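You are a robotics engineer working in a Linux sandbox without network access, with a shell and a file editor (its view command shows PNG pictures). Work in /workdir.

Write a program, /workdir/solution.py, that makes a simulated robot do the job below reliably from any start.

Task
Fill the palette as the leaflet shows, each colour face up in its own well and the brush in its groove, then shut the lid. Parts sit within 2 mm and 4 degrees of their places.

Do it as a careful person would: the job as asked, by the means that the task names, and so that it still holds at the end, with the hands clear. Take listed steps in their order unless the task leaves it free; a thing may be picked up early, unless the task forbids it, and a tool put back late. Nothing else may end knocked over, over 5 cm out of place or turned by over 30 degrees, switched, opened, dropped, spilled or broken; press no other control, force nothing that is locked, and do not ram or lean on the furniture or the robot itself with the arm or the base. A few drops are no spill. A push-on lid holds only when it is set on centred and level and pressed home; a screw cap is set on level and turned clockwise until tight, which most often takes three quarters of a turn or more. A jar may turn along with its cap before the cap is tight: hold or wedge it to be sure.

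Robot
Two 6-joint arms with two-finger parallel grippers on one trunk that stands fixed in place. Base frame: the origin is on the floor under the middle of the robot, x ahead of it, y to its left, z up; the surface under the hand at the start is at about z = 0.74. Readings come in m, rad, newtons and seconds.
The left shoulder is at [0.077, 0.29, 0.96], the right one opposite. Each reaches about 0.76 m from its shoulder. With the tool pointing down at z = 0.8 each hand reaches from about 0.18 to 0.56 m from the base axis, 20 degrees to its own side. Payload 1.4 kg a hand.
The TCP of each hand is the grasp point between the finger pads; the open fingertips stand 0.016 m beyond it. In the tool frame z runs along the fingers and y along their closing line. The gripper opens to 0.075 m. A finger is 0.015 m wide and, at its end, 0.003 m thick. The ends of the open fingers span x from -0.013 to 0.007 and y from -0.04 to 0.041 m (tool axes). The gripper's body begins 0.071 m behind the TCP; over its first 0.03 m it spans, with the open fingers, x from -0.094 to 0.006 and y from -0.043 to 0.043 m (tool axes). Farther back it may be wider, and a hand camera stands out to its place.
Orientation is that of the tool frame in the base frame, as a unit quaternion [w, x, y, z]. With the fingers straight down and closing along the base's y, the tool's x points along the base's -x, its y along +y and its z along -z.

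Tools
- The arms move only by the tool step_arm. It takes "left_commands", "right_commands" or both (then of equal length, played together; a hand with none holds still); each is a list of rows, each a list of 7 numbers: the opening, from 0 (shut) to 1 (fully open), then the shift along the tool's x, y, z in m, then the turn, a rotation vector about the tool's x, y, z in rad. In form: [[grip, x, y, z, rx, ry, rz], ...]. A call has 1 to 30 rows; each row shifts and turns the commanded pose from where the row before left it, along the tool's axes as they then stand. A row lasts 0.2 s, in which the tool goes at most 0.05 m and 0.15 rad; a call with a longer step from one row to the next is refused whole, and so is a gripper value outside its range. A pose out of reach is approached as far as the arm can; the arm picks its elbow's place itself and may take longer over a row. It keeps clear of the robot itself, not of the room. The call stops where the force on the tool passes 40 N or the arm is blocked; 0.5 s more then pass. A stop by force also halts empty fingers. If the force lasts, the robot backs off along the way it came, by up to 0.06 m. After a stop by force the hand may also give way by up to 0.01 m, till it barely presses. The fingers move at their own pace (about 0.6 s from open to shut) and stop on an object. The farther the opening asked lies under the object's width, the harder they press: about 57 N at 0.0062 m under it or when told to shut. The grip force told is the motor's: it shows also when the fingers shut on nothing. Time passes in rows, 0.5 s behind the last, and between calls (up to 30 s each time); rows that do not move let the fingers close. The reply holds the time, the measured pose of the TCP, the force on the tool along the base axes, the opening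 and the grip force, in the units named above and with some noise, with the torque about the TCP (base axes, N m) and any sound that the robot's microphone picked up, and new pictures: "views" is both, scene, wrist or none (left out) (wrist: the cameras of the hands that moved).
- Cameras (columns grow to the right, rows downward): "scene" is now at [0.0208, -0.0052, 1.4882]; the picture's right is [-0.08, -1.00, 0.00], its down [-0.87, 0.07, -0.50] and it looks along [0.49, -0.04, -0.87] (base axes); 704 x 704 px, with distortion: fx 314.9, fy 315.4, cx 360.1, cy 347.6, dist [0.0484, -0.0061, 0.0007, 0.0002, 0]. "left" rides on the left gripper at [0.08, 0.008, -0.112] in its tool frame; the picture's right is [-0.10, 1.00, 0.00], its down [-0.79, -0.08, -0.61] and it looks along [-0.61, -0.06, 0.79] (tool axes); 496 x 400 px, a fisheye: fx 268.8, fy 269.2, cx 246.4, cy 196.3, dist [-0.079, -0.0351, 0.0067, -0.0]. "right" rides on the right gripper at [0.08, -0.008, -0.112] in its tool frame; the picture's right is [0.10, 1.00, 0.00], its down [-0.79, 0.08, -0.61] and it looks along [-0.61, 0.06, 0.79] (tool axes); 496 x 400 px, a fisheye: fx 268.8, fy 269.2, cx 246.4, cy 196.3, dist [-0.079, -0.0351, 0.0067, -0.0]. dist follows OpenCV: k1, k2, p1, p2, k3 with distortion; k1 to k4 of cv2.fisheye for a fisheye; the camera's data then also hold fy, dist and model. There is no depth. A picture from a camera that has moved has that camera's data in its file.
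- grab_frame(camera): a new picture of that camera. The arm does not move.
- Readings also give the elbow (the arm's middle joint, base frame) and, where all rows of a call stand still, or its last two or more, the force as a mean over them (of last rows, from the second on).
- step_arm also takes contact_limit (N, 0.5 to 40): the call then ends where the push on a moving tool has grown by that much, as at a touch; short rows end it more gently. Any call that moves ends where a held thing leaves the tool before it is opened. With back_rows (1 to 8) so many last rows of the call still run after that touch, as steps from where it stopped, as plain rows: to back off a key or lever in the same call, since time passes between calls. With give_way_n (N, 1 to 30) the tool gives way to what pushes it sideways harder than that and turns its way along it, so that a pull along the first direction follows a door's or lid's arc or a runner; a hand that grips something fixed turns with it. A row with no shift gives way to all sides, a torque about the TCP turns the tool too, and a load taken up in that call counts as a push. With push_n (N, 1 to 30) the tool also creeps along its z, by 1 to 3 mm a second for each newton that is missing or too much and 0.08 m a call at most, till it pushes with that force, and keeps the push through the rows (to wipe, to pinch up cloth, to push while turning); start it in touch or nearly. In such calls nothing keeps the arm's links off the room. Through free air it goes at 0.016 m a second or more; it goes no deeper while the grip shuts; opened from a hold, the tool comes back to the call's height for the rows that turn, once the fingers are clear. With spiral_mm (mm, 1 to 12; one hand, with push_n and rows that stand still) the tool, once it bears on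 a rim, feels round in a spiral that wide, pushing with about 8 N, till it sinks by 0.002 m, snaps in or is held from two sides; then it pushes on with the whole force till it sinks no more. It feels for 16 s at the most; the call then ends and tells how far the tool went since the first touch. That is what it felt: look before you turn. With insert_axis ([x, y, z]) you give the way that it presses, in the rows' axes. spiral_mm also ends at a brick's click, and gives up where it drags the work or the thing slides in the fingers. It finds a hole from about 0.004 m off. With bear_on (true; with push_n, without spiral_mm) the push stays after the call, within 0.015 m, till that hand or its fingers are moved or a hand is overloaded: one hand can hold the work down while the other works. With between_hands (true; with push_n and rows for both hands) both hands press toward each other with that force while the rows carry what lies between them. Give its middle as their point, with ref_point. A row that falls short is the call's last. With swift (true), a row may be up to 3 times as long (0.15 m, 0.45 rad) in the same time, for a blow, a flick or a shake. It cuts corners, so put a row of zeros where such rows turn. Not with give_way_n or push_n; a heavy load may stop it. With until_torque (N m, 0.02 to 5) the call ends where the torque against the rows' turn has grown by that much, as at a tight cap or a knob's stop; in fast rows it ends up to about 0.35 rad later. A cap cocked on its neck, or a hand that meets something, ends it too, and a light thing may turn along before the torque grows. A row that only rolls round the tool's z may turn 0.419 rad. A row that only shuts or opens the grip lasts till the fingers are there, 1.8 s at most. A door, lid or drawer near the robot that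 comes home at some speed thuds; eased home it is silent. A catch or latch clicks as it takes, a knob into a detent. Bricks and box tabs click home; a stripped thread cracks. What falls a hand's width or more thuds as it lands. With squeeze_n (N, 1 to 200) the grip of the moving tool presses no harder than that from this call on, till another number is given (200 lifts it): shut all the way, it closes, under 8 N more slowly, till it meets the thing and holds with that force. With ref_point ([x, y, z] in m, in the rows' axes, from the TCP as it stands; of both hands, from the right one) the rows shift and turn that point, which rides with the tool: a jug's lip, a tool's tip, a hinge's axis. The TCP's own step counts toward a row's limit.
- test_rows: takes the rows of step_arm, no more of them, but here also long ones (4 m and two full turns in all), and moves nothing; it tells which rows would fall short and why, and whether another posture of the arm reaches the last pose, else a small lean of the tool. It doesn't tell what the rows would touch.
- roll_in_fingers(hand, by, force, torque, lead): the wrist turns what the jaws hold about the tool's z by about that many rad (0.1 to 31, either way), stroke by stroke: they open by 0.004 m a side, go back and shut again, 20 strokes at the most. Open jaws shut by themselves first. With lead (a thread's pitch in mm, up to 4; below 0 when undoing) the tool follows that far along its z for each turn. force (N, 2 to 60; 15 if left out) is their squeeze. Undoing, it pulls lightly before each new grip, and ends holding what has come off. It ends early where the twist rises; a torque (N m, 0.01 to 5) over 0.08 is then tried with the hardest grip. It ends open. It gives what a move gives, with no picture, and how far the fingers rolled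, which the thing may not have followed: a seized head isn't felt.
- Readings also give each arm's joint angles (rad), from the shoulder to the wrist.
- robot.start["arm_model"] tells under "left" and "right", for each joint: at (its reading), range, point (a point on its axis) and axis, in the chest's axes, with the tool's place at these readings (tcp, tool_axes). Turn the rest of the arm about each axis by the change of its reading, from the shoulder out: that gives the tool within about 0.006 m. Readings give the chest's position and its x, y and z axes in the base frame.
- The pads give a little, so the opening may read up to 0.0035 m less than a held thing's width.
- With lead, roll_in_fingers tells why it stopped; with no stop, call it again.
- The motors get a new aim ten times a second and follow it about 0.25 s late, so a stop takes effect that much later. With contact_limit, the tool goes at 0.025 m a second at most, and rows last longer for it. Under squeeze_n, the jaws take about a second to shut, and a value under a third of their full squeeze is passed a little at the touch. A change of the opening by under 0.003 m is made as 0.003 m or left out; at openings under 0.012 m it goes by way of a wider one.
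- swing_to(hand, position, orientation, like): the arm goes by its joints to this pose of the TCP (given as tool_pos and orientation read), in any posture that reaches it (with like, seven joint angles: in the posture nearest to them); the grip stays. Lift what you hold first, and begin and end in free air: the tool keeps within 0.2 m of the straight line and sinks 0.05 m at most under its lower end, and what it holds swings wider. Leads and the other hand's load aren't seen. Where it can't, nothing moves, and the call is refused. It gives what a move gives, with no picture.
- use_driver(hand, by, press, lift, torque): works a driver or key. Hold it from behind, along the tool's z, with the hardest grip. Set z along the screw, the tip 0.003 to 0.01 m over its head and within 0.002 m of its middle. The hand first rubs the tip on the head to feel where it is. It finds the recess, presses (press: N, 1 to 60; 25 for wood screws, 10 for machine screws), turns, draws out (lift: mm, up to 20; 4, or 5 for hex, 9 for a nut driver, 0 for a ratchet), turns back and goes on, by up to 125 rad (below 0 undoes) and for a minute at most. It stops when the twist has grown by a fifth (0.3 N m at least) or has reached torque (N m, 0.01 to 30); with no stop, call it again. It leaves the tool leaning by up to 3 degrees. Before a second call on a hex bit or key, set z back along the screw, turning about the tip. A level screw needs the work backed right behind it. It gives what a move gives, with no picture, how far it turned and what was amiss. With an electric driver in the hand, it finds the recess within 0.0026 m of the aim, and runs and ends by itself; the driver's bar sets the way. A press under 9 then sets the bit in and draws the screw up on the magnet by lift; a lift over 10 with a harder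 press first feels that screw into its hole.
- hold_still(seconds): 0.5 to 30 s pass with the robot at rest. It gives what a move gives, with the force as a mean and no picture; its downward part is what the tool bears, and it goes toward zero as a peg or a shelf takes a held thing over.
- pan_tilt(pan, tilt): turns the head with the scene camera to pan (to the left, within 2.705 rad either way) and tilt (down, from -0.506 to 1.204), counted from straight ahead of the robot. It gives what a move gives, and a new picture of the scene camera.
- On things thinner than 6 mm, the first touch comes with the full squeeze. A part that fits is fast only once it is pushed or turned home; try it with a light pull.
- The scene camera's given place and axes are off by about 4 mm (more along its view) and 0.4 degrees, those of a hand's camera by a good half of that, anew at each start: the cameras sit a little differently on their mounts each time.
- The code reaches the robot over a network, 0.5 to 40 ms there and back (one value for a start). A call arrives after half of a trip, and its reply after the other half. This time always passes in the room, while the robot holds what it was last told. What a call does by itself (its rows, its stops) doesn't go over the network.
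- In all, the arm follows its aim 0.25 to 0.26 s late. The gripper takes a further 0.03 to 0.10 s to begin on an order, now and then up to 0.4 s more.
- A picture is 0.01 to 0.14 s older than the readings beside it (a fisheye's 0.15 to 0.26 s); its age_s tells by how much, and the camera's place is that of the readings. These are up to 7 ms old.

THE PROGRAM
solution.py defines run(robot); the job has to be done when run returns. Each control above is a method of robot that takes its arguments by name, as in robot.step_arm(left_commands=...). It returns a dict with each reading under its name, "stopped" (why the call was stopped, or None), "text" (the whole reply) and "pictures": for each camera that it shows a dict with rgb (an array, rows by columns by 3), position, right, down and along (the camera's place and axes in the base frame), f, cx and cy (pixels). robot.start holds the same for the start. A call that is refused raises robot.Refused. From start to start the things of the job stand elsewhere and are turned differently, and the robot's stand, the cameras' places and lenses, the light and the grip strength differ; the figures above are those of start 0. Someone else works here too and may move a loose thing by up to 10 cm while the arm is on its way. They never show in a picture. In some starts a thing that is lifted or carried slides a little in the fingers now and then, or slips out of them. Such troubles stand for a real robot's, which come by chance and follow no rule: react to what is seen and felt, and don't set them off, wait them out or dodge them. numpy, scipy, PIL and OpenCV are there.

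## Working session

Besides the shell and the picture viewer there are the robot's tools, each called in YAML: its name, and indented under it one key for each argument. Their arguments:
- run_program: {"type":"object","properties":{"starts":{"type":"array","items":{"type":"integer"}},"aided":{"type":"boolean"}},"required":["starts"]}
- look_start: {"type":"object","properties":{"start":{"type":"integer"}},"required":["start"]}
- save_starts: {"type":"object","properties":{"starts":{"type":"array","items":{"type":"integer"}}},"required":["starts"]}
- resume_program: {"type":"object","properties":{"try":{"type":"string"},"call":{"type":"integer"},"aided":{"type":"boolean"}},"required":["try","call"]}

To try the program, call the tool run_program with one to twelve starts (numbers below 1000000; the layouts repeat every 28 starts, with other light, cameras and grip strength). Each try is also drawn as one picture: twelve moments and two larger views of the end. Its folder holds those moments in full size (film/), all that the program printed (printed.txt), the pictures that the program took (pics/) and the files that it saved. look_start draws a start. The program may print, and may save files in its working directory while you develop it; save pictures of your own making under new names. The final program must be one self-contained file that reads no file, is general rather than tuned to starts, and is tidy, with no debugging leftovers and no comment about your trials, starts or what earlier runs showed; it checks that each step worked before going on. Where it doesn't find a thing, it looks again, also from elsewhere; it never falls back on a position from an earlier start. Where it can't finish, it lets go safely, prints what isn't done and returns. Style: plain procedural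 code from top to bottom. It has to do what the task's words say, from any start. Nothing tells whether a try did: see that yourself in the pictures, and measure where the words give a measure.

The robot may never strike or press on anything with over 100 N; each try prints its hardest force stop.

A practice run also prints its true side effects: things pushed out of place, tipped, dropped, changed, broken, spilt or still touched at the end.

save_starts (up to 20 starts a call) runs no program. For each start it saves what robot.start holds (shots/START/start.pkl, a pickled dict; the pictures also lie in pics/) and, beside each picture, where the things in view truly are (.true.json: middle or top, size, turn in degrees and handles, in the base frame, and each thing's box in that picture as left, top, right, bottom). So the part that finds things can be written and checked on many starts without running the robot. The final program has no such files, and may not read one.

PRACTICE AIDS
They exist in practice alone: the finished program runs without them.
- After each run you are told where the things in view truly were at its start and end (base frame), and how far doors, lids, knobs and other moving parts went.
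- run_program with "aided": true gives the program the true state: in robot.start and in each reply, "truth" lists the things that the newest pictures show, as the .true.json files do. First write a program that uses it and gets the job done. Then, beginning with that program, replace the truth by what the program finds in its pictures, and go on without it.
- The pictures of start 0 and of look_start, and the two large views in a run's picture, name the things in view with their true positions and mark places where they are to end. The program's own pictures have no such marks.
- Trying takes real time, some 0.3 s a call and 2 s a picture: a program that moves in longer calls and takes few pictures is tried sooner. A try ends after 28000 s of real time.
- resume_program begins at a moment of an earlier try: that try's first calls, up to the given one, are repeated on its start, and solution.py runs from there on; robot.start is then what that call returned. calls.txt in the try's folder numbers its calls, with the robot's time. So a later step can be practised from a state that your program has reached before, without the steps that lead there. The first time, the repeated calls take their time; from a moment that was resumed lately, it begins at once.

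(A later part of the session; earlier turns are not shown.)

```bash
cd /workdir && cat src/c_plan.py src/d_move.py
```

```text
# ---------------------------------------------------------------- reach and room
# An aim is (x, y, z, yaw, lean, roll) of the fingertips. Yaw is the way from the hand's
# camera to the fingers, lean tips the fingers that way, roll tips them sideways.

def aim_poses(aims):
    aims = np.atleast_2d(aims)
    poses = np.tile(np.eye(4), (len(aims), 1, 1))
    poses[:, :3, :3] = Rotation.from_euler("ZYX", aims[:, 3:] * [1, -1, 1]).as_matrix() @ POINTING_DOWN
    poses[:, :3, 3] = aims[:, :3] - poses[:, :3, :3] @ TIP
    return poses


def aim_of(hand, pose):
    yaw, lean, roll = Rotation.from_matrix(pose[:3, :3] @ POINTING_DOWN).as_euler("ZYX")
    tip = carry(pose, TIP)
    return unwound(hand, np.r_[tip, yaw, -lean, roll])


def unwound(hand, aims):
    """The same aims with their yaw counted from the way in which the arm reaches out."""
    aims = np.array(aims, float)
    outward = np.arctan2(aims[..., 1] - hand.shoulder[1], aims[..., 0] - hand.shoulder[0])
    aims[..., 3] = outward + wrap(aims[..., 3] - outward)
    return aims


def spare_reach(hand, poses):
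    """How far each pose lies within the arm's limits, in m; a radian counts as 0.1 m."""
    axes = poses[:, :3, :3]
    wrist = poses[:, :3, 3] + axes @ WRIST - hand.shoulder
    outward = unit(wrist * [1, 1, 0])
    sideways = np.einsum("ni,nij->nj", np.cross(UP, outward), axes)
    pitch = np.arctan2((outward * axes[:, :, 2]).sum(1), -axes[:, 2, 2])
    radial = np.hypot(wrist[:, 0], wrist[:, 1]) - SHOULDER_OFFSET - WRIST_LINK * np.sin(pitch)
    height = wrist[:, 2] + WRIST_LINK * np.cos(pitch)
    span = np.hypot(radial, height)
    bend = np.arccos(np.clip((span ** 2 + FOREARM ** 2 - UPPER_ARM ** 2) / (2 * span * FOREARM), -1, 1))
    wrist_bend = np.arctan2(height, radial) - bend - pitch + np.pi / 2
    wrist_turn = abs(np.arctan2(sideways[:, 0], sideways[:, 1]))
    corners = np.vstack([box_points([0.097], [-0.024, 0.024], [-0.095, -0.13]),
                         box_points([-0.094, 0.008], [-0.046, 0.046], [-0.101])])
    x, _, z = (axes @ corners.T + poses[:, :3, 3:]).transpose(1, 0, 2)
    off_trunk = 2 * np.maximum(x - TRUNK_FRONT, z - TRUNK_TOP).min(1)
    return np.min([UPPER_ARM + FOREARM - span, span - 0.14, 0.1 * (WRIST_BEND_LIMIT - wrist_bend),
                   0.1 * (WRIST_TURN_LIMIT - wrist_turn), off_trunk], 0)


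def hull_points(opening):
    """Points all over the gripper, its camera and the wrist, in the tool frame."""
    fingers = [finger_points(opening, side, np.arange(0, 0.081, 0.016)) for side in (-1, 1)]
    body = box_points(np.linspace(-0.094, 0.008, 6), np.linspace(-0.046, 0.046, 5), [-0.068, -0.085, -0.101])
    camera = box_points([0.062, 0.097], [-0.024, 0, 0.024], [-0.095, -0.13])
    stalk = box_points([0.0, 0.02, 0.04], [-0.012, 0.012], [-0.11, -0.14])
    motor = np.vstack([outline(ROUND, (0.033, 0.033), 0.025)[0] + [WRIST[0], 0, z]
                       for z in np.arange(-0.12, -0.23, -0.025)])
    return np.vstack([*fingers, body, camera, stalk, motor])


def lid_frame(angle):
    """The lid in the case's frame: x along the hinge, y away from it, z out of its inner face."""
    return frame((0, HINGE_Y, 0), turn([np.pi - angle, 0, 0]))


def lid_room(case, poses, points):
    """For each pose of the tool, the gap between these points of it and the lid."""
    middle = case.pose @ lid_frame(case.lid) @ frame((0, LID_LENGTH / 2, -LID_THICKNESS / 2))
    relative = (inverse(middle) @ poses).astype(np.float32)
    inside = relative[:, :3, :3] @ np.float32(points.T) + relative[:, :3, 3:]
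    half = np.float32([CASE_HALF[0], LID_LENGTH / 2, LID_THICKNESS / 2])[:, None]
    return np.sqrt(np.square(np.maximum(abs(inside) - half, 0)).sum(1).min(1))


def lean_cost(lean):
    return (lean / 0.45) ** 2 + (lean / 0.65) ** 8


def awkwardness(hand, case, poses, opening):
    """A cost for working in each pose; infinite out of reach or too near the lid."""
    spare = np.minimum(spare_reach(hand, poses), spare_reach(hand, shifted(poses, 0.02 * UP)))
    room = lid_room(case, poses, hull_points(opening))
    lean = np.arccos(np.clip(-poses[:, 2, 2], -1, 1))
    cost = lean_cost(lean) + (np.maximum(0.036 - spare, 0) / 0.012) ** 2
    cost += (np.maximum(0.035 - room, 0) / 0.013) ** 2 + (np.maximum(0.011 - room, 0) / 0.003) ** 2
    # Leaning brings the camera low, so it should then hang toward the robot, over bare table.
    cost += np.maximum(lean - 0.4, 0) * 8 * poses[:, 1, 0] ** 2
    return np.where((spare > 0.002) & (room > 0.001) & (lean < MOST_LEAN), cost, np.inf)


def grasp_of(shape, grip_turn, lean):
    """A way to hold a part: the tool's pose in the part's frame, and its size along and across the jaws."""
    length, width = 2 * np.roll(shape.half, bool(grip_turn))
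    return SimpleNamespace(tool=aim_poses([0, 0, -shape.bite, grip_turn, lean, 0])[0],
                           turn=grip_turn, lean=lean, length=length, width=width)


def best_taking(job, hand, part, grasp):
    """How best to take the part, as (cost, its turned pose). Ways like failed ones cost more."""
    turned = np.array([part.pose @ flat_frame(0, 0, 0, angle) for angle in part.shape.turns])
    tools = turned @ grasp.tool
    costs = awkwardness(hand, job.case, tools, grasp.width + 0.012)
    costs += 30 * clutter(job.scene, part, tools, grasp.width)
    sight = np.linspace(hand.mount[:3, 3], TIP, 20)
    costs += 400 * np.maximum(0.02 - lid_room(job.case, shifted(tools, 0.02 * UP), sight), 0)
    for failed in part.failed:
        apart = Rotation.from_matrix(failed[:3, :3].T @ tools[:, :3, :3]).magnitude()
        costs += 1.5 * np.exp(-(apart / 0.35) ** 2)
    return costs.min(), turned[costs.argmin()]


def laid_on_rim(part, angle, offset=(0, 0, 0)):
    """The part's pose in the case's frame when it lies level with its well's rim."""
    return shifted(flat_frame(*part.well, part.shape.height, angle), offset)


def best_entry(hand, case, part, grasp, favoured=None):
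    """How best to bring the part to its well, as (cost, the angle by which it is turned there)."""
    angles = part.shape.turns
    tools = np.array([case.pose @ laid_on_rim(part, angle) @ grasp.tool for angle in angles])
    costs = np.mean([awkwardness(hand, case, tools @ frame((0, aside, 0)), grasp.width + 0.005)
                     for aside in (-ASIDE, ASIDE)], 0)
    best = np.argmin(costs - (angles == favoured))
    return costs[best], angles[best]


def plan_push(hand, case, part, way, short):
    """How the shut fingertips push a part that is so short of its well along way.

    Gives the cost, and the pose in the case's frame at which they would touch the seated part.
    """
    askew, leans, rolls = box_points(np.radians(np.arange(0, 360, 15)), np.radians(np.arange(0, 46, 5)), [0]).T
    poses = aim_poses(np.c_[np.zeros((len(askew), 3)), np.arctan2(way[1], way[0]) + askew, leans, rolls])
    ends = box_points(np.linspace(TIP_BACK, TIP_FRONT, 8), [-0.0025, 0.0025], TIP[2] - np.array([0, 0.002, 0.004]))
    for pose in poses:
        points = carry(pose, ends)
        points = points[points[:, 2] < points[:, 2].min() + 0.005]
        leading = points[points @ way > (points @ way).max() - 0.001].mean(0)
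        pose[:3, 3] += np.r_[part.well - way[:2] * part.shape.half - leading[:2], PUSH_HEIGHT - points[:, 2].min()]
    costs = np.mean([awkwardness(hand, case, case.pose @ shifted(poses, -back * way), 0)
                     for back in (0, short + 0.004)], 0)
    # A finger's flat side pushes best, its edge less well and its corner worst.
    costs += np.cos(askew) ** 2 + 1.5 * np.sin(2 * askew) ** 2
    return costs.min(), poses[costs.argmin()]


def hardest_step(job, shift):
    """The cost of the hardest well that is left to fill, or of the lid, with the case so shifted."""
    case = SimpleNamespace(pose=shifted(job.case.pose, shift), lid=job.case.lid)
    wells = [min(best_entry(hand, case, part, grasp_of(part.shape, grip_turn, lean))[0] + lean_cost(lean)
                 for hand in job.hands for grip_turn in part.shape.grip_turns
                 for lean in np.radians(np.arange(0, 46, 5)))
             for part in job.parts if not part.placed]
    return max(*wells, 1.6 * best_lid_push(job, case)[0])


def plan_case_pull(job, hand):
    """Where to pinch a wall beside an empty well, as (cost, pose in the case's frame)."""
    wells = np.array([part.well for part in job.parts if part.shape is ROUND and not part.placed])
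    walls = [(np.array([x, -0.0535]), np.array([0, 1]), 1.0) for x in (-0.05, 0, 0.05)]
    walls += [((a + b) / 2, b - a, 0.0) for a in wells for b in wells if 0 < np.linalg.norm(b - a) < 0.045]
    poses = aim_poses([[*middle, -0.003, np.arctan2(across[1], across[0]) + yaw, lean, 0] for middle, across, _ in walls
                       for yaw in (-np.pi / 2, np.pi / 2) for lean in np.radians([0, 10, 20, 30])])
    costs = np.repeat([cost for *_, cost in walls], 8)
    for shift in (np.zeros(3), CASE_PULL):
        case = SimpleNamespace(pose=shifted(job.case.pose, shift), lid=job.case.lid)
        costs = costs + awkwardness(hand, case, case.pose @ poses, WALL_OPENING)
    costs += (((job.case.pose @ poses)[:, 1, 3] - job.case.pose[1, 3]) / 0.04) ** 2
    return costs.min(), poses[costs.argmin()]


def plan_front_view(hand, part):
    """Where the tool's camera sees the brush aslant from the case's front, as (cost, pose)."""
    seat = hand.case.pose @ seat_of(part)
    aims = np.array([[*carry(seat, place), yaw_of(seat) + yaw, lean, 0]
                     for place in box_points(np.arange(-0.09, 0.1, 0.03), np.arange(-0.13, 0, 0.03), [0.04])
                     for yaw in np.radians(np.arange(0, 181, 15)) for lean in np.radians([0, 12, 24, 36])])
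    poses = aim_poses(aims)
    eyes = carry(inverse(seat), (poses @ hand.mount)[:, :3, 3])
    costs = awkwardness(hand, hand.case, poses, hand.opening) + (np.linalg.norm(eyes, axis=1) / 0.1) ** 2
    costs += ((np.arctan2(-eyes[:, 1], eyes[:, 2]) - 0.87) / 0.1) ** 2
    wanted = carry(seat, box_points(np.linspace(-0.05, 0.05, 5), [-0.012, 0.008, 0.04], [0]))
    on_tool = (wanted - poses[:, None, :3, 3]) @ poses[:, :3, :3]
    pixels = project(hand.view, carry(hand.view.tool, on_tool.reshape(-1, 3)))
    costs += 30 * (1 - sample(hand.view.free, pixels.reshape(len(poses), -1, 2)).mean(1))
    return costs.min(), poses[costs.argmin()]


def ways_to_hold(job, part):
    """All pairs of hand and grasp, and what it costs each of them to bring the part into its well."""
    ways = [(hand, grasp_of(part.shape, grip_turn, lean)) for hand in job.hands
            for grip_turn in part.shape.grip_turns for lean in np.radians(np.arange(-5, 46, 5))]
    return ways, np.array([best_entry(hand, hand.case, part, grasp)[0] for hand, grasp in ways])


def plan_transfer(job, part):
    """Choose hand and grasp, as (hand, grasp, whether the part is first set down again)."""
    ways, entering = ways_to_hold(job, part)
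    taking = np.array([best_taking(job, hand, part, grasp)[0] for hand, grasp in ways])
    afresh = np.min(entering + [lean_cost(grasp.lean) for _, grasp in ways])
    stop_over = taking.min() + STOP_OVER_COST * (1 + 2 * part.set_downs) + afresh < np.min(taking + entering)
    costs = taking if stop_over else taking + entering
    job.dev_costs = np.round([np.min(taking + entering), taking.min(), entering.min()], 1)  #DEV
    return (*ways[costs.argmin()], stop_over) if np.isfinite(costs.min()) else None


def plan_set_down(job, hand):
    """The tool's pose for leaving the held part where it can then be taken in the best way."""
    part = hand.held
    ways, entering = ways_to_hold(job, part)
    taker, grasp = ways[np.argmin(entering + [lean_cost(grasp.lean) for _, grasp in ways])]
    spots, spot_costs = free_spots(job.scene, job.case, part)
    turned = np.array([flat_frame(*spot, TABLE_Z + part.shape.height, angle)
                       for spot in spots for angle in ROUND.turns])
    leaving = awkwardness(hand, job.case, turned @ hand.grasp.tool, hand.grasp.width + 0.005)
    taking = awkwardness(taker, job.case, turned @ grasp.tool, grasp.width + 0.012).reshape(len(spots), -1)
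    taking = np.min([np.roll(taking, round(angle / ROUND.turns[1]), 1) for angle in part.shape.turns], 0)
    costs = leaving + (np.minimum(taking, 50) + spot_costs[:, None]).ravel()
    say("spot cost", costs.min().round(1), leaving[costs.argmin()].round(1), taking.ravel()[costs.argmin()].round(1), taker.name)  #DEV
    return turned[costs.argmin()] @ hand.grasp.tool


def stand_off(hand, case, pose, opening, rise):
    """A pose so far above this one, and aside if the lid or the arm's reach calls for it."""
    steps = np.arange(-0.04, 0.041, 0.01)
    shifts = box_points(steps, steps, [rise])
    poses = np.array([shifted(pose, shift) for shift in shifts])
    lack = np.maximum(0.034 - lid_room(case, poses, hull_points(opening)), 0)
    lack += 2 * np.maximum(0.014 - spare_reach(hand, poses), 0)
    return poses[np.argmin(lack + 0.2 * np.linalg.norm(shifts[:, :2], axis=1))]


def aims_between(start, goal, pace):
    count = int(np.linalg.norm((goal - start) * AIM_SCALE) / pace) + 1
    return np.linspace(start, goal, count + 1)[1:]


def find_route(hand, case, start, goal, points):
    """Aims that lead from start to goal within reach and clear of the lid, or None.

    A held part is carried low where that can be done, lest it fall far.
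    """
    def margins(aims):
        poses = aim_poses(aims)
        return np.c_[lid_room(case, poses, points), spare_reach(hand, poses)]

    def passable(a, b):
        aims = aims_between(a, b, 0.012)
        wanted = np.array([0.035, 0.012])
        for end, margin in zip((start, goal), at_ends):
            away = np.linalg.norm((aims - end) * AIM_SCALE, axis=1)[:, None]
            wanted = np.minimum(wanted, margin - 0.003 + away * [0.15, 0.03])
        return (margins(aims) >= wanted).all()

    at_ends = margins([start, goal])
    ways = box_points([-0.09, -0.04, 0, 0.04], [-0.08, -0.04, 0, 0.04, 0.08], [0])
    vias = [end + np.r_[way, 0, 0, 0] for end in (start, goal) for way in ways]
    for x, y, share in box_points([0.21, 0.27, 0.35], np.linspace(-0.36, 0.36, 9), [0, 0.5, 1]):
        vias.append(np.r_[x, y, (start + share * (goal - start))[2:]])
    vias = np.vstack([vias, np.array(vias) * [1, 1, 0, 1, 1, 1] + [0, 0, OVER_THE_LID, 0, 0, 0]])
    nodes = np.vstack([start, goal, vias[(margins(vias) > [0.03, 0.008]).all(1)]])
    lengths = np.linalg.norm((nodes[:, None] - nodes) * AIM_SCALE, axis=2) + 0.02
    if hand.held:
        lengths += 0.5 * (np.maximum.outer(nodes[:, 2], nodes[:, 2]) >= OVER_THE_LID)
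    passed = set()
    while True:
        toward_goal = dijkstra(lengths, indices=1, return_predecessors=True)[1]
        if toward_goal[0] < 0:
            return None
        path = [0]
        while path[-1] != 1:
            path.append(toward_goal[path[-1]])
        for leg in zip(path, path[1:]):
            if leg not in passed and not passable(*nodes[list(leg)]):
                lengths[leg] = lengths[leg[::-1]] = np.inf
                break
            passed.add(leg)
        else:
            return nodes[path]


def plan_lid_push(hand, case, along):
    """Aims by which the shut fingers lead the lid down from behind, as (cost, aims).

    They bear on it near its free edge, so far along the hinge.
    """
    points = np.vstack([hull_points(0), *(finger_points(0, side, np.arange(0, 0.08, 0.004)) for side in (-1, 1))])
    gaps, leans, _ = box_points(np.arange(0.002, 0.06, 0.003), np.radians(np.arange(0, 61, 5)), [0]).T
    total, path = 0.0, []
    for angle in np.linspace(case.lid, 0, 13):
        lid = SimpleNamespace(pose=case.pose, lid=angle)
        tips = carry(case.pose @ lid_frame(angle), np.c_[0 * gaps + along, 0 * gaps + LID_LENGTH - 0.018,
                                                         -LID_THICKNESS - gaps])
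        outward = np.arctan2(*(tips - hand.shoulder).T[1::-1])
        aims = np.c_[tips, outward, leans, 0 * leans]
        poses = aim_poses(aims)
        spare = np.minimum(spare_reach(hand, poses), spare_reach(hand, shifted(poses, 0.03 * UP)))
        costs = gaps / 0.03 + leans ** 2 + (np.maximum(0.035 - spare, 0) / 0.015) ** 2
        too_low = (leans > MOST_LEAN) & (tips[:, 2] < TABLE_Z + 0.07)
        costs[(lid_room(lid, poses, points) < 0.0005) | (spare < 0) | too_low] = np.inf
        total += costs.min()
        path.append(aims[costs.argmin()])
    return total, np.array(path)


def best_lid_push(job, case):
    """The best way to lead the lid down, as (cost, aims, hand)."""
    plans = []
    for hand in job.hands:
        for along in (-0.085, -0.045, 0, 0.045, 0.085):
            cost, aims = plan_lid_push(hand, case, along)
            plans.append((cost + 10 * abs(along), aims, hand))
    return min(plans, key=lambda plan: plan[0])
# ---------------------------------------------------------------- moving

def read_hand(hand, reply):
    w, x, y, z = reply[hand.name + "_orientation"]
    hand.reading = frame(reply[hand.name + "_tool_pos"], Rotation.from_quat([x, y, z, w]).as_matrix())
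    hand.opening = reply[hand.name + "_opening"]
    hand.force = np.array(reply[hand.name + "_ft_force"])


def new_hand(start, name, side):
    hand = SimpleNamespace(name=name, side=side, white=np.ones(3, np.float32),
                           shoulder=np.add(start["chest position"], [0.06, 0.3 * side, 0]),
                           grip=FULL_OPENING, sag=np.zeros(3), held=None, grasp=None, view=None, case=None, heard="")
    read_hand(hand, start)
    hand.command = hand.reading
    hand.mount = inverse(hand.reading) @ given_camera(start["pictures"][name])
    hand.given_mount = hand.mount  #DEV
    return hand


def between(start, goal, pace):
    """Poses from start to goal, no farther apart than pace or than a row may turn."""
    step = inverse(start) @ goal
    spin = Rotation.from_matrix(step[:3, :3]).as_rotvec()
    count = int(max(np.linalg.norm(step[:3, 3]) / pace, np.linalg.norm(spin) / 0.14)) + 1
    return [start @ frame(step[:3, 3] * i / count, turn(spin * i / count)) for i in range(1, count + 1)]


def move(job, hand, poses=(), grip=None, pace=0.03, rest=0, look=False, **options):
    """Lead the tool through these poses; gives the reason if it was stopped on the way."""
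    hand.grip = hand.grip if grip is None else min(grip, FULL_OPENING)
    steps = []
    for goal in poses:
        for pose in between(hand.command, goal, pace):
            step = inverse(hand.command) @ pose
            # The robot reads four decimals, so the command is tracked with the same rounding.
            steps.append(np.r_[step[:3, 3], Rotation.from_matrix(step[:3, :3]).as_rotvec()].round(4))
            hand.command = hand.command @ frame(steps[-1][:3], turn(steps[-1][3:]))
    steps += [np.zeros(6)] * max(rest, 2 * look, not steps)
    rows = [[hand.grip / FULL_OPENING, *step.tolist()] for step in steps]
    stopped = None
    while rows and not stopped:
        batch, rows = rows[:30], rows[30:]
        views = {"views": "wrist"} if look and not rows else {}
        reply = job.robot.step_arm(**{hand.name + "_commands": batch}, **views, **options)
        read_hand(hand, reply)
        stopped = reply["stopped"] or ("out of reach" if "out of reach" in reply["text"] else None)
        hand.heard += " ".join(line for line in reply["text"].splitlines() if line.startswith("heard"))
        dev_call(hand, reply, options)  #DEV
    if stopped:
        hand.command = hand.reading
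    if look:
        pictures = reply.get("pictures") or job.robot.grab_frame(camera=hand.name)["pictures"]
        hand.view = hand_view(hand, pictures[hand.name])
        dev_view(hand)  #DEV
    return stopped


def travel(job, hand, case, goal, **options):
    """Go to the pose goal round the lid; tells whether the tool got there."""
    points = hull_points(max(hand.opening, options.get("grip", 0)))
    if hand.held:
        points = np.vstack([points, carry(inverse(hand.grasp.tool), body_points(hand.held.shape))])
    route = find_route(hand, case, aim_of(hand, hand.command), aim_of(hand, goal), points)
    if route is None:
        say("NO ROUTE", aim_of(hand, hand.command).round(3), aim_of(hand, goal).round(3))  #DEV
        return False
    dev_note("route", route=route)  #DEV
    pace = 0.022 if hand.held else 0.032
    aims = np.vstack([aims_between(a, b, pace) for a, b in zip(route, route[1:])])
    stopped = move(job, hand, aim_poses(aims), pace=0.04, **options)
    hand.sag = hand.sag + strain_of(hand)
    return not stopped


def settle(job, hand, goal, slack, tries=10, in_air=False):
    """Bring the tool's reading within slack (sideways, up or down) of goal.

    The joints stick and then jump, so the command is nudged until they come to rest well.
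    In free air this also shows how far the arm sags. Gives the reason if the arm was stopped.
    """
    position = hand.command[:3, 3] + 0.7 * (goal[:3, 3] - hand.reading[:3, 3])
    twist = Rotation.from_matrix(goal[:3, :3] @ hand.reading[:3, :3].T).as_rotvec()
    axes = turn(twist * (np.linalg.norm(twist) > 0.012)) @ hand.command[:3, :3]
    position += (hand.command[:3, :3] - axes) @ TIP - (hand.reading[:3, :3] - goal[:3, :3]) @ TIP * 0.7
    strains = []
    SETTLE.append(0)  #DEV
    for _ in range(tries):
        stopped = move(job, hand, [frame(position, axes)], pace=0.01)
        strains.append(strain_of(hand))
        SETTLE[-1] += 1  #DEV
        if stopped or np.linalg.norm(strains[-1]) > 0.02:
            say("SETTLE STOP", stopped, strains[-1].round(3))  #DEV
            return stopped or "blocked"
        miss = carry(goal, TIP) - carry(hand.reading, TIP)
        if np.hypot(*miss[:2]) < slack[0] and abs(miss[2]) < slack[1]:
            break
        position = position + np.clip(0.6 * miss, -0.003, 0.003)
    if in_air:
        hand.sag = hand.sag + np.mean(strains, 0)
    return None


def strain_of(hand):
    """How far the command lies from where the soft arm has got to, beyond its sag in free air."""
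    return hand.command[:3, 3] - hand.reading[:3, 3] - hand.sag


def relax(job, hand, share=0.5):
    """Take some strain out of the joints, so that they do not jump at the next touch."""
    move(job, hand, [shifted(hand.command, -share * strain_of(hand))])


def touch_down(job, hand, shift, deepest, stalls=1):
    """Shift the tool, then lower it in small steps; tells whether something stopped it lightly."""
    if move(job, hand, [shifted(hand.command, shift)], pace=0.004):
        return False
    stalled = 0
    for _ in range(int(deepest / 0.003)):
        height = carry(hand.reading, TIP)[2]
        if move(job, hand, [shifted(hand.command, -0.003 * UP)], pace=0.002):
            return False
        sunk = height - carry(hand.reading, TIP)[2]
        if sunk > 0.002:
            hand.sag = hand.sag + strain_of(hand) * UP
        stalled = stalled + 1 if sunk < 0.0007 and strain_of(hand)[2] < -0.0035 else 0
        if stalled == stalls:
            return True
    return False


def lowest_tip(hand, normal):
    """The point of the fingertips that lies farthest against normal."""
    tips = carry(hand.reading, box_points([0.0, TIP_FRONT], [-hand.opening / 2, hand.opening / 2], [TIP[2]]))
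    return tips[np.argmin(tips @ normal)]


def sweep(job, hand, end, way):
    """Move the fingertips just over the case's face along way, up to end or till they are held back.

    The joints stick and jump, so they go in small steps, and slowly while their height is wrong.
    """
    case = hand.case.pose
    axes, goal = case[:3, :3], carry(end, TIP)
    hand.dev_seq = []  #DEV
    for _ in range(24):
        off = carry(inverse(case) @ hand.reading, TIP) - goal
        off[2] = carry(inverse(case), lowest_tip(hand, axes[:, 2]))[2] - PUSH_HEIGHT
        pull = strain_of(hand) @ axes
        hand.dev_seq.append("(%.1f %.1f %.1f|%.0f %.0f %.0f)" % (*np.array([off, pull]).dot(np.c_[way, np.cross(UP, way), UP]).ravel() * 1000,))  #DEV
        if off @ way > 0 or (off + pull) @ way > 0.007:
            break
        step = np.clip(pull - 0.7 * off, -0.007, 0.007) - pull
        step += ((0.002 if abs(off[2]) < 0.0018 else 0.0006) - step @ way) * way
        if move(job, hand, [shifted(hand.command, axes @ step)]):
            break
    move(job, hand, [shifted(hand.command, -(0.004 + strain_of(hand) @ axes @ way) * axes @ way)])


def back_off(job, hand, case, **options):
    """Rise from the work to carrying height: first straight up, then where there is most room."""
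    move(job, hand, [shifted(hand.command, 0.015 * UP - strain_of(hand))], pace=0.008)
    move(job, hand, [stand_off(hand, case, hand.command, hand.opening, CARRY_HEIGHT - 0.015)], pace=0.008, **options)


def park(job, hand):
    """Put the hand high and aside, out of the head camera's way."""
    now = aim_of(hand, hand.command)
    aim = np.array([0.25, 0.45 * hand.side, 0.93, 0.5 * hand.side, 0, 0])
    if np.linalg.norm((aim - now) * AIM_SCALE) < 0.01:
        return
    if now[2] > OVER_THE_LID and not job.case:
        move(job, hand, aim_poses(aims_between(now, aim, 0.03)))
    elif job.case and not travel(job, hand, job.case, aim_poses(aim)[0]):
        move(job, hand, [stand_off(hand, job.case, hand.command, hand.opening, 0.01)], pace=0.008)
        travel(job, hand, job.case, aim_poses(aim)[0])
```

```bash
cd /workdir && cat src/e_look.py src/z_dev.py
```

```text
# ---------------------------------------------------------------- looking

def find_case_from_head(job):
    """The case's pose in the head camera's newest picture, or None."""
    searches = [((0.45, 0, TABLE_Z + CASE_HEIGHT), (0.25, 0.4), np.radians(np.arange(0, 360, 5)))]
    if job.case:
        searches.insert(0, (job.case.pose[:3, 3], (0.012, 0.012), [yaw_of(job.case.pose)]))
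    for search in searches:
        score, pose = spot_case(job.scene, job.parts, *search)
        say("head case %.2f" % score) if score < 0.75 else None  #DEV
        if score > (0.6 if search is searches[-1] else job.case_score - 0.1):
            job.case_score = score
            pose = fit_case(job.scene, job.parts, pose, (3, 2, 1.5))[0]
            return flat_frame(*pose[:2, 3], TABLE_Z + CASE_HEIGHT, yaw_of(pose))
    return None


def on_placed_parts(job, case):
    """A test for the places at which parts already sit, so that they are not taken for another."""
    def test(x, y):
        x, y, _ = carry(inverse(case.pose), np.stack([x, y, 0 * x + case.pose[2, 3]], -1)).T
        return sum((np.hypot(x - part.well[0], y - part.well[1]) < 0.014
                    for part in job.parts if part.placed), 0 * x).T > 0
    return test


def find_part_from_head(job, part):
    """The part's pose in the head camera's newest picture, or None."""
    level = TABLE_Z + part.shape.lying
    yaws, skip = np.radians(np.arange(0, 180, 7.5)), on_placed_parts(job, job.case)
    score, pose = spot_part(job.scene, part, (0.43, 0, level), (0.25, 0.6), yaws, skip)
    if part.pose is not None:
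        near_score, near_pose = spot_part(job.scene, part, (*part.pose[:2, 3], level), (0.03, 0.03), yaws, skip)
        if near_score + 0.25 > score:
            score, pose = near_score + 0.1, near_pose
    say("head", part.name, "%.2f" % score, None if pose is None else pose[:2, 3].round(3))  #DEV
    return pose if score > 0.35 else None


def survey(job, part=None):
    """Park the hands and find the case, and the part if one is named, with the head camera."""
    for hand in job.hands:
        park(job, hand)
    for pan, tilt in ((0.0, 1.0), (0.35, 0.9), (-0.35, 0.9), (0.0, 1.2)):
        job.scene = head_view(job.robot.pan_tilt(pan=pan, tilt=tilt)["pictures"]["scene"])
        dev_scene(job.scene)  #DEV
        pose = find_case_from_head(job)
        if pose is None:
            continue
        if not job.case or not close_to(pose, job.case.pose, 0.008, 0.06):
            say("case at", pose[:2, 3].round(3), np.degrees(yaw_of(pose)).round())  #DEV
            job.case = SimpleNamespace(pose=pose, lid=LID_OPEN)
            for hand in job.hands:
                hand.case = job.case
        if part is None:
            return True
        pose = find_part_from_head(job, part)
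        if pose is not None:
            if part.failed and np.linalg.norm(pose[:2, 3] - part.pose[:2, 3]) > 0.02:
                part.failed = []
            part.pose = pose
            return True
    return False


def close_to(pose, other, distance, angle, period=2 * np.pi):
    return (np.linalg.norm(pose[:2, 3] - other[:2, 3]) < distance
            and abs(wrap(yaw_of(pose) - yaw_of(other), period)) < angle)


def calibrate(job, hand):
    """Measure the hand camera's white and its true place on the gripper.

    The brightest of several pictures shows the dark fingers against a light ground.
    """
    brightest = 0
    for index, (y, yaw) in enumerate(((0.05, -0.6), (0.25, -0.9), (0.12, 0.1), (0.36, 0.6), (-0.03, -1.1))):
        pose = aim_poses([0.29, y * hand.side, 0.9, yaw * hand.side, 0.05, 0])[0]
        if not travel(job, hand, job.case, pose, grip=FULL_OPENING, look=True):
            continue
        if np.isscalar(brightest):
            hand.white = table_white(hand.view).astype(np.float32)
        view = hand_view(hand, hand.view.picture)
        view.rgb = brightest = np.maximum(brightest, view.rgb)
        mount, share = fit_mount(hand, view)
        say("mount", hand.name, six(inverse(hand.given_mount) @ mount), "%.2f" % share)  #DEV
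        if share > 0.6:
            hand.mount = mount
        if share > 0.8 and index >= 2:
            break
    park(job, hand)


def on_ray(view, seen, point, normal=None):
    """The pose slid along the camera's ray into a plane through point.

    A pan's bearing is seen much better than its distance. Without a normal the distance is kept.
    """
    eye = view.camera[:3, 3]
    ray = seen[:3, 3] - eye
    normal = ray if normal is None else normal
    return frame(eye + ray * ((point - eye) @ normal) / (ray @ normal), seen[:3, :3])


def track_part(hand, part, guess, sway=0.05):
    """The part's pose in the hand's newest picture, where it is near guess; else None."""
    fits = [fit_part(hand.view, part, guess, NARROW, sway),
            fit_part(hand.view, part, guess, NARROW, sway, by_colour=False),
            fit_part(hand.view, part, guess, WIDE)]
    dev_pick = np.argmax([share - doubt for (_, share), doubt in zip(fits, (0, 0.15, 0.1))])  #DEV
    pose, share = fits[np.argmax([share - doubt for (_, share), doubt in zip(fits, (0, 0.15, 0.1))])]
    dev_note("part", pose=pose, name=part.name, share=share)  #DEV
    say("FIT", part.name, dev_pick, np.round([s for _, s in fits], 2)) if share < 0.7 or dev_pick else None  #DEV
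    return pose if share > 0.55 else None


def see_part(job, hand, part, guess):
    """Search the hand's newest picture for the part; gives its pose, turned like guess, or None."""
    yaws = yaw_of(guess) + np.radians(np.arange(-20, 21, 5))
    score, pose = spot_part(hand.view, part, guess[:3, 3], (0.045, 0.045), yaws, on_placed_parts(job, hand.case))
    say("spot", part.name, "%.2f" % score)  #DEV
    if score < 0.35:
        return None
    if part.shape is ROUND:
        pose = flat_frame(*pose[:3, 3], yaw_of(guess))
    return track_part(hand, part, pose)


def see_held(hand):
    """Check in the newest picture that the part is still in the jaws, and how it sits there."""
    part, view = hand.held, hand.view
    before = view.tool @ inverse(hand.grasp.tool)
    sway = 0.006 if part.name == "cream" else 0.05  # Its outline is too faint to tell its tilt.
    seen = track_part(hand, part, before, sway) if hand.opening > hand.grasp.width - 0.004 else None
    if seen is None:
        return False
    hand.dev_range = (np.linalg.norm(seen[:3, 3] - view.camera[:3, 3]) - np.linalg.norm(before[:3, 3] - view.camera[:3, 3])) * 1000  #DEV
    hand.grasp.tool = inverse(on_ray(view, seen, before[:3, 3])) @ view.tool
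    return True


def see_case(job, hand, search=False):
    """Bring the hand's idea of the case's pose up to date from its newest picture."""
    view, pose = hand.view, hand.case.pose
    free = view.free.copy()
    if hand.held:
        blank_out(free, view, carry(view.tool @ inverse(hand.grasp.tool), body_points(hand.held.shape)), 2)
    if search:
        yaws = yaw_of(pose) + np.radians(np.arange(-8, 9, 4))
        score, pose = spot_case(view, job.parts, pose[:3, 3], (0.07, 0.07), yaws, free)
        say("spot case %.2f" % score) if score < 0.7 else None  #DEV
        if score < 0.45:
            return False
    pose, share = fit_case(view, job.parts, pose, WIDE if search else NARROW, free)
    dev_note("case", pose=pose, share=share, placed=[p.name for p in job.parts if p.placed])  #DEV
    hand.dev_share = share  #DEV
    if share < 0.67:
        say("case share %.2f" % share)  #DEV
        return not search and see_case(job, hand, search=True)
    hand.case = SimpleNamespace(pose=pose, lid=hand.case.lid)
    return True


def case_is_near(job, hand):
    """Whether the hand's newest picture shows the case about where the head camera last saw it."""
    return see_case(job, hand, search=True) and close_to(hand.case.pose, job.case.pose, 0.04, 0.2)


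def pose_on_case(hand, part, seen, sunk=True):
    """The pose of a pan that lies on the case: on its face, tipped into a well or, if it may be, sunk in one."""
    case = hand.case.pose

    def at_height(height):
        return on_ray(hand.view, seen, carry(case, height * UP), case[:3, 2])

    low = inverse(case) @ at_height(part.shape.seated)
    if tilt_of(low) < LEVEL:
        in_a_well = min(np.linalg.norm(low[:2, 3] - well) for _, well, _ in LEAFLET.values()) < CENTRED
        return at_height(part.shape.seated if sunk and in_a_well else part.shape.height)
    low_edge = -(outline(part.shape, part.shape.half)[0] @ low[2, :3]).min()
    return at_height(min(part.shape.seated + low_edge, part.shape.height))


def pan_off_seat(hand, part):
    """The pan's pose relative to its seat as the hand's newest picture shows it, or None."""
    seat = hand.case.pose @ seat_of(part)
    seen, share = max((fit_part(hand.view, part, seat, reaches, 0.2) for reaches in (NARROW[1:], NARROW, WIDE)),
                      key=lambda fit: fit[1])
    dev_note("part", pose=seen, name=part.name, share=share)  #DEV
    free = inverse(seat) @ seen
    off = inverse(seat) @ on_ray(hand.view, seen, seat[:3, 3], seat[:3, 2])
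    say("seated?", part.name, "%.2f" % share, six(free), "pinned", (off[:2, 3] * 1000).round(2), dev_truth(part))  #DEV
    if share < 0.7:
        return None
    if tilt_of(off) < LEVEL and np.hypot(*off[:2, 3]) < CENTRED and free[2, 3] < 0.004:
        return off
    return inverse(seat) @ pose_on_case(hand, part, seen, sunk=False)


def brush_off_seat(job, part):
    """The brush's pose relative to its seat, or None.

    It is seen from the front, where an end that rests on the rim stands out as if turned.
    """
    _, pose, hand = min(((*plan_front_view(hand, part), hand) for hand in job.hands), key=lambda plan: plan[0])
    park(job, *(other for other in job.hands if other is not hand))
    if not (travel(job, hand, hand.case, pose, look=True) and case_is_near(job, hand)):
        return None
    view, seat = hand.view, hand.case.pose @ seat_of(part)

    def back_and_ends(pose):
        back, _, *ends = part_edges(view, part, pose, view.free)
        return [back, *ends]

    seen, share = fit_pose(view, seat, back_and_ends, WIDE, (0.02, 0.02, 1e-5, 1e-4, 1e-4, 0.3))
    dev_note("part", pose=seen, name=part.name, share=share)  #DEV
    say("seated? brush %.2f" % share, six(inverse(seat) @ seen), "eye", (carry(inverse(seat), view.camera[:3, 3]) * 1000).round(), "%.2f" % hand.dev_share, dev_truth(part))  #DEV
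    return inverse(seat) @ seen if share > 0.7 else None


def off_seat(job, hand, part):
    """The pose, relative to its seat, of a part that the hand has just left or come to; or None."""
    if part.shape is BRUSH:
        return brush_off_seat(job, part)
    return pan_off_seat(hand, part) if see_case(job, hand) else None


def is_seated(part, off):
    if part.shape is BRUSH:
        handle = np.outer([-1, 1], [part.shape.face[0], 0, 0])
        return abs(carry(off, handle) - handle)[:, :2].max() < 0.003
    return tilt_of(off) < LEVEL and np.hypot(*off[:2, 3]) < CENTRED and off[2, 3] < 0.001


def way_to_seat(part, off):
    """Along which way in the case's frame the part is best pushed, and how short it is of its seat."""
    way = unit((off[:3, 2] if tilt_of(off) > LEVEL else -off[:3, 3]) * [1, 1, 0])
    if part.shape is not ROUND:
        axis = 0 if part.shape is BRUSH else abs(way).argmax()
        way = np.eye(3)[axis] * np.copysign(1, way[axis])
    return way, max(-off[:3, 3] @ way, ASIDE)


def check_seat(job, hand, part):
    """Look whether the part sits in its well already."""
    part.placed = True
    off = off_seat(job, hand, part)
    part.placed = off is not None and is_seated(part, off)
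    return part.placed
import pickle, time, os  #DEV
DEVLOG = []  #DEV
def dev_call(hand, reply, options):  #DEV
    DEVLOG.append(dict(kind="call", hand=hand.name, t=reply["time_s"], cmd=hand.command, read=hand.reading, F=hand.force, op=hand.opening, stopped=reply["stopped"], options=options, text=reply["text"], truth=reply.get("truth")))  #DEV
    if reply["stopped"] or "heard" in reply["text"] or "sound" in reply["text"]: say("   !", reply["time_s"], hand.name, reply["stopped"], [l for l in reply["text"].split("\n") if "sound" in l or "heard" in l])  #DEV
DEVN = [0]  #DEV
def dev_view(hand):  #DEV
    DEVN[0] += 1  #DEV
    p = dict(hand.view.picture); p["rgb"] = cv2.imencode(".png", p["rgb"])[1]  #DEV
    DEVLOG.append(dict(kind="view", n=DEVN[0], hand=hand.name, picture=p, op=hand.opening, mount=hand.mount, given_mount=hand.given_mount, reading=hand.reading, white=hand.white))  #DEV
def dev_note(kind, **k):  #DEV
    DEVLOG.append(dict(kind=kind, n=DEVN[0], **k))  #DEV
def dev_save():  #DEV
    pickle.dump(DEVLOG, open("log.pkl", "wb"))  #DEV
def six(pose):  #DEV
    return "[%.2f %.2f %.2f | %.1f %.1f %.1f]" % (*pose[:3, 3] * 1000, *np.degrees(Rotation.from_matrix(pose[:3, :3]).as_rotvec()))  #DEV
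def say(*a):  #DEV
    with open("dev.txt", "a") as f: print("#%d" % DEVN[0], *a, file=f)  #DEV
SETTLE = []  #DEV
def dev_scene(view):  #DEV
    DEVN[0] += 1  #DEV
    p = dict(view.picture); p["rgb"] = cv2.imencode(".png", p["rgb"])[1]  #DEV
    DEVLOG.append(dict(kind="view", n=DEVN[0], hand="scene", picture=p))  #DEV
def dev_truth(part):  #DEV
    t = [e["truth"] for e in DEVLOG if e["kind"] == "call"][-1]  #DEV
    if not t: return ""  #DEV
    t = t["things"] if isinstance(t, dict) else t  #DEV
    c = [x for x in t if x["name"] == "palette case"]  #DEV
    if not c: return "?"  #DEV
    C = flat_frame(*c[0]["centre"][:2], 0.751, np.radians(c[0]["yaw"]))  #DEV
    o = [(carry(inverse(C @ flat_frame(*part.well, 0)), x["centre"]) * 1000, x.get("tilt")) for x in t if x["name"].endswith((" pan", "d brush"))]  #DEV
    d, tilt = min(o, key=lambda x: np.linalg.norm(x[0]))  #DEV
    return "TRUTH %s tilt %s" % (d.round(0), tilt)  #DEV
_run = run  #DEV
def run(robot):  #DEV
    try: _run(robot)  #DEV
    finally: dev_save()  #DEV
```

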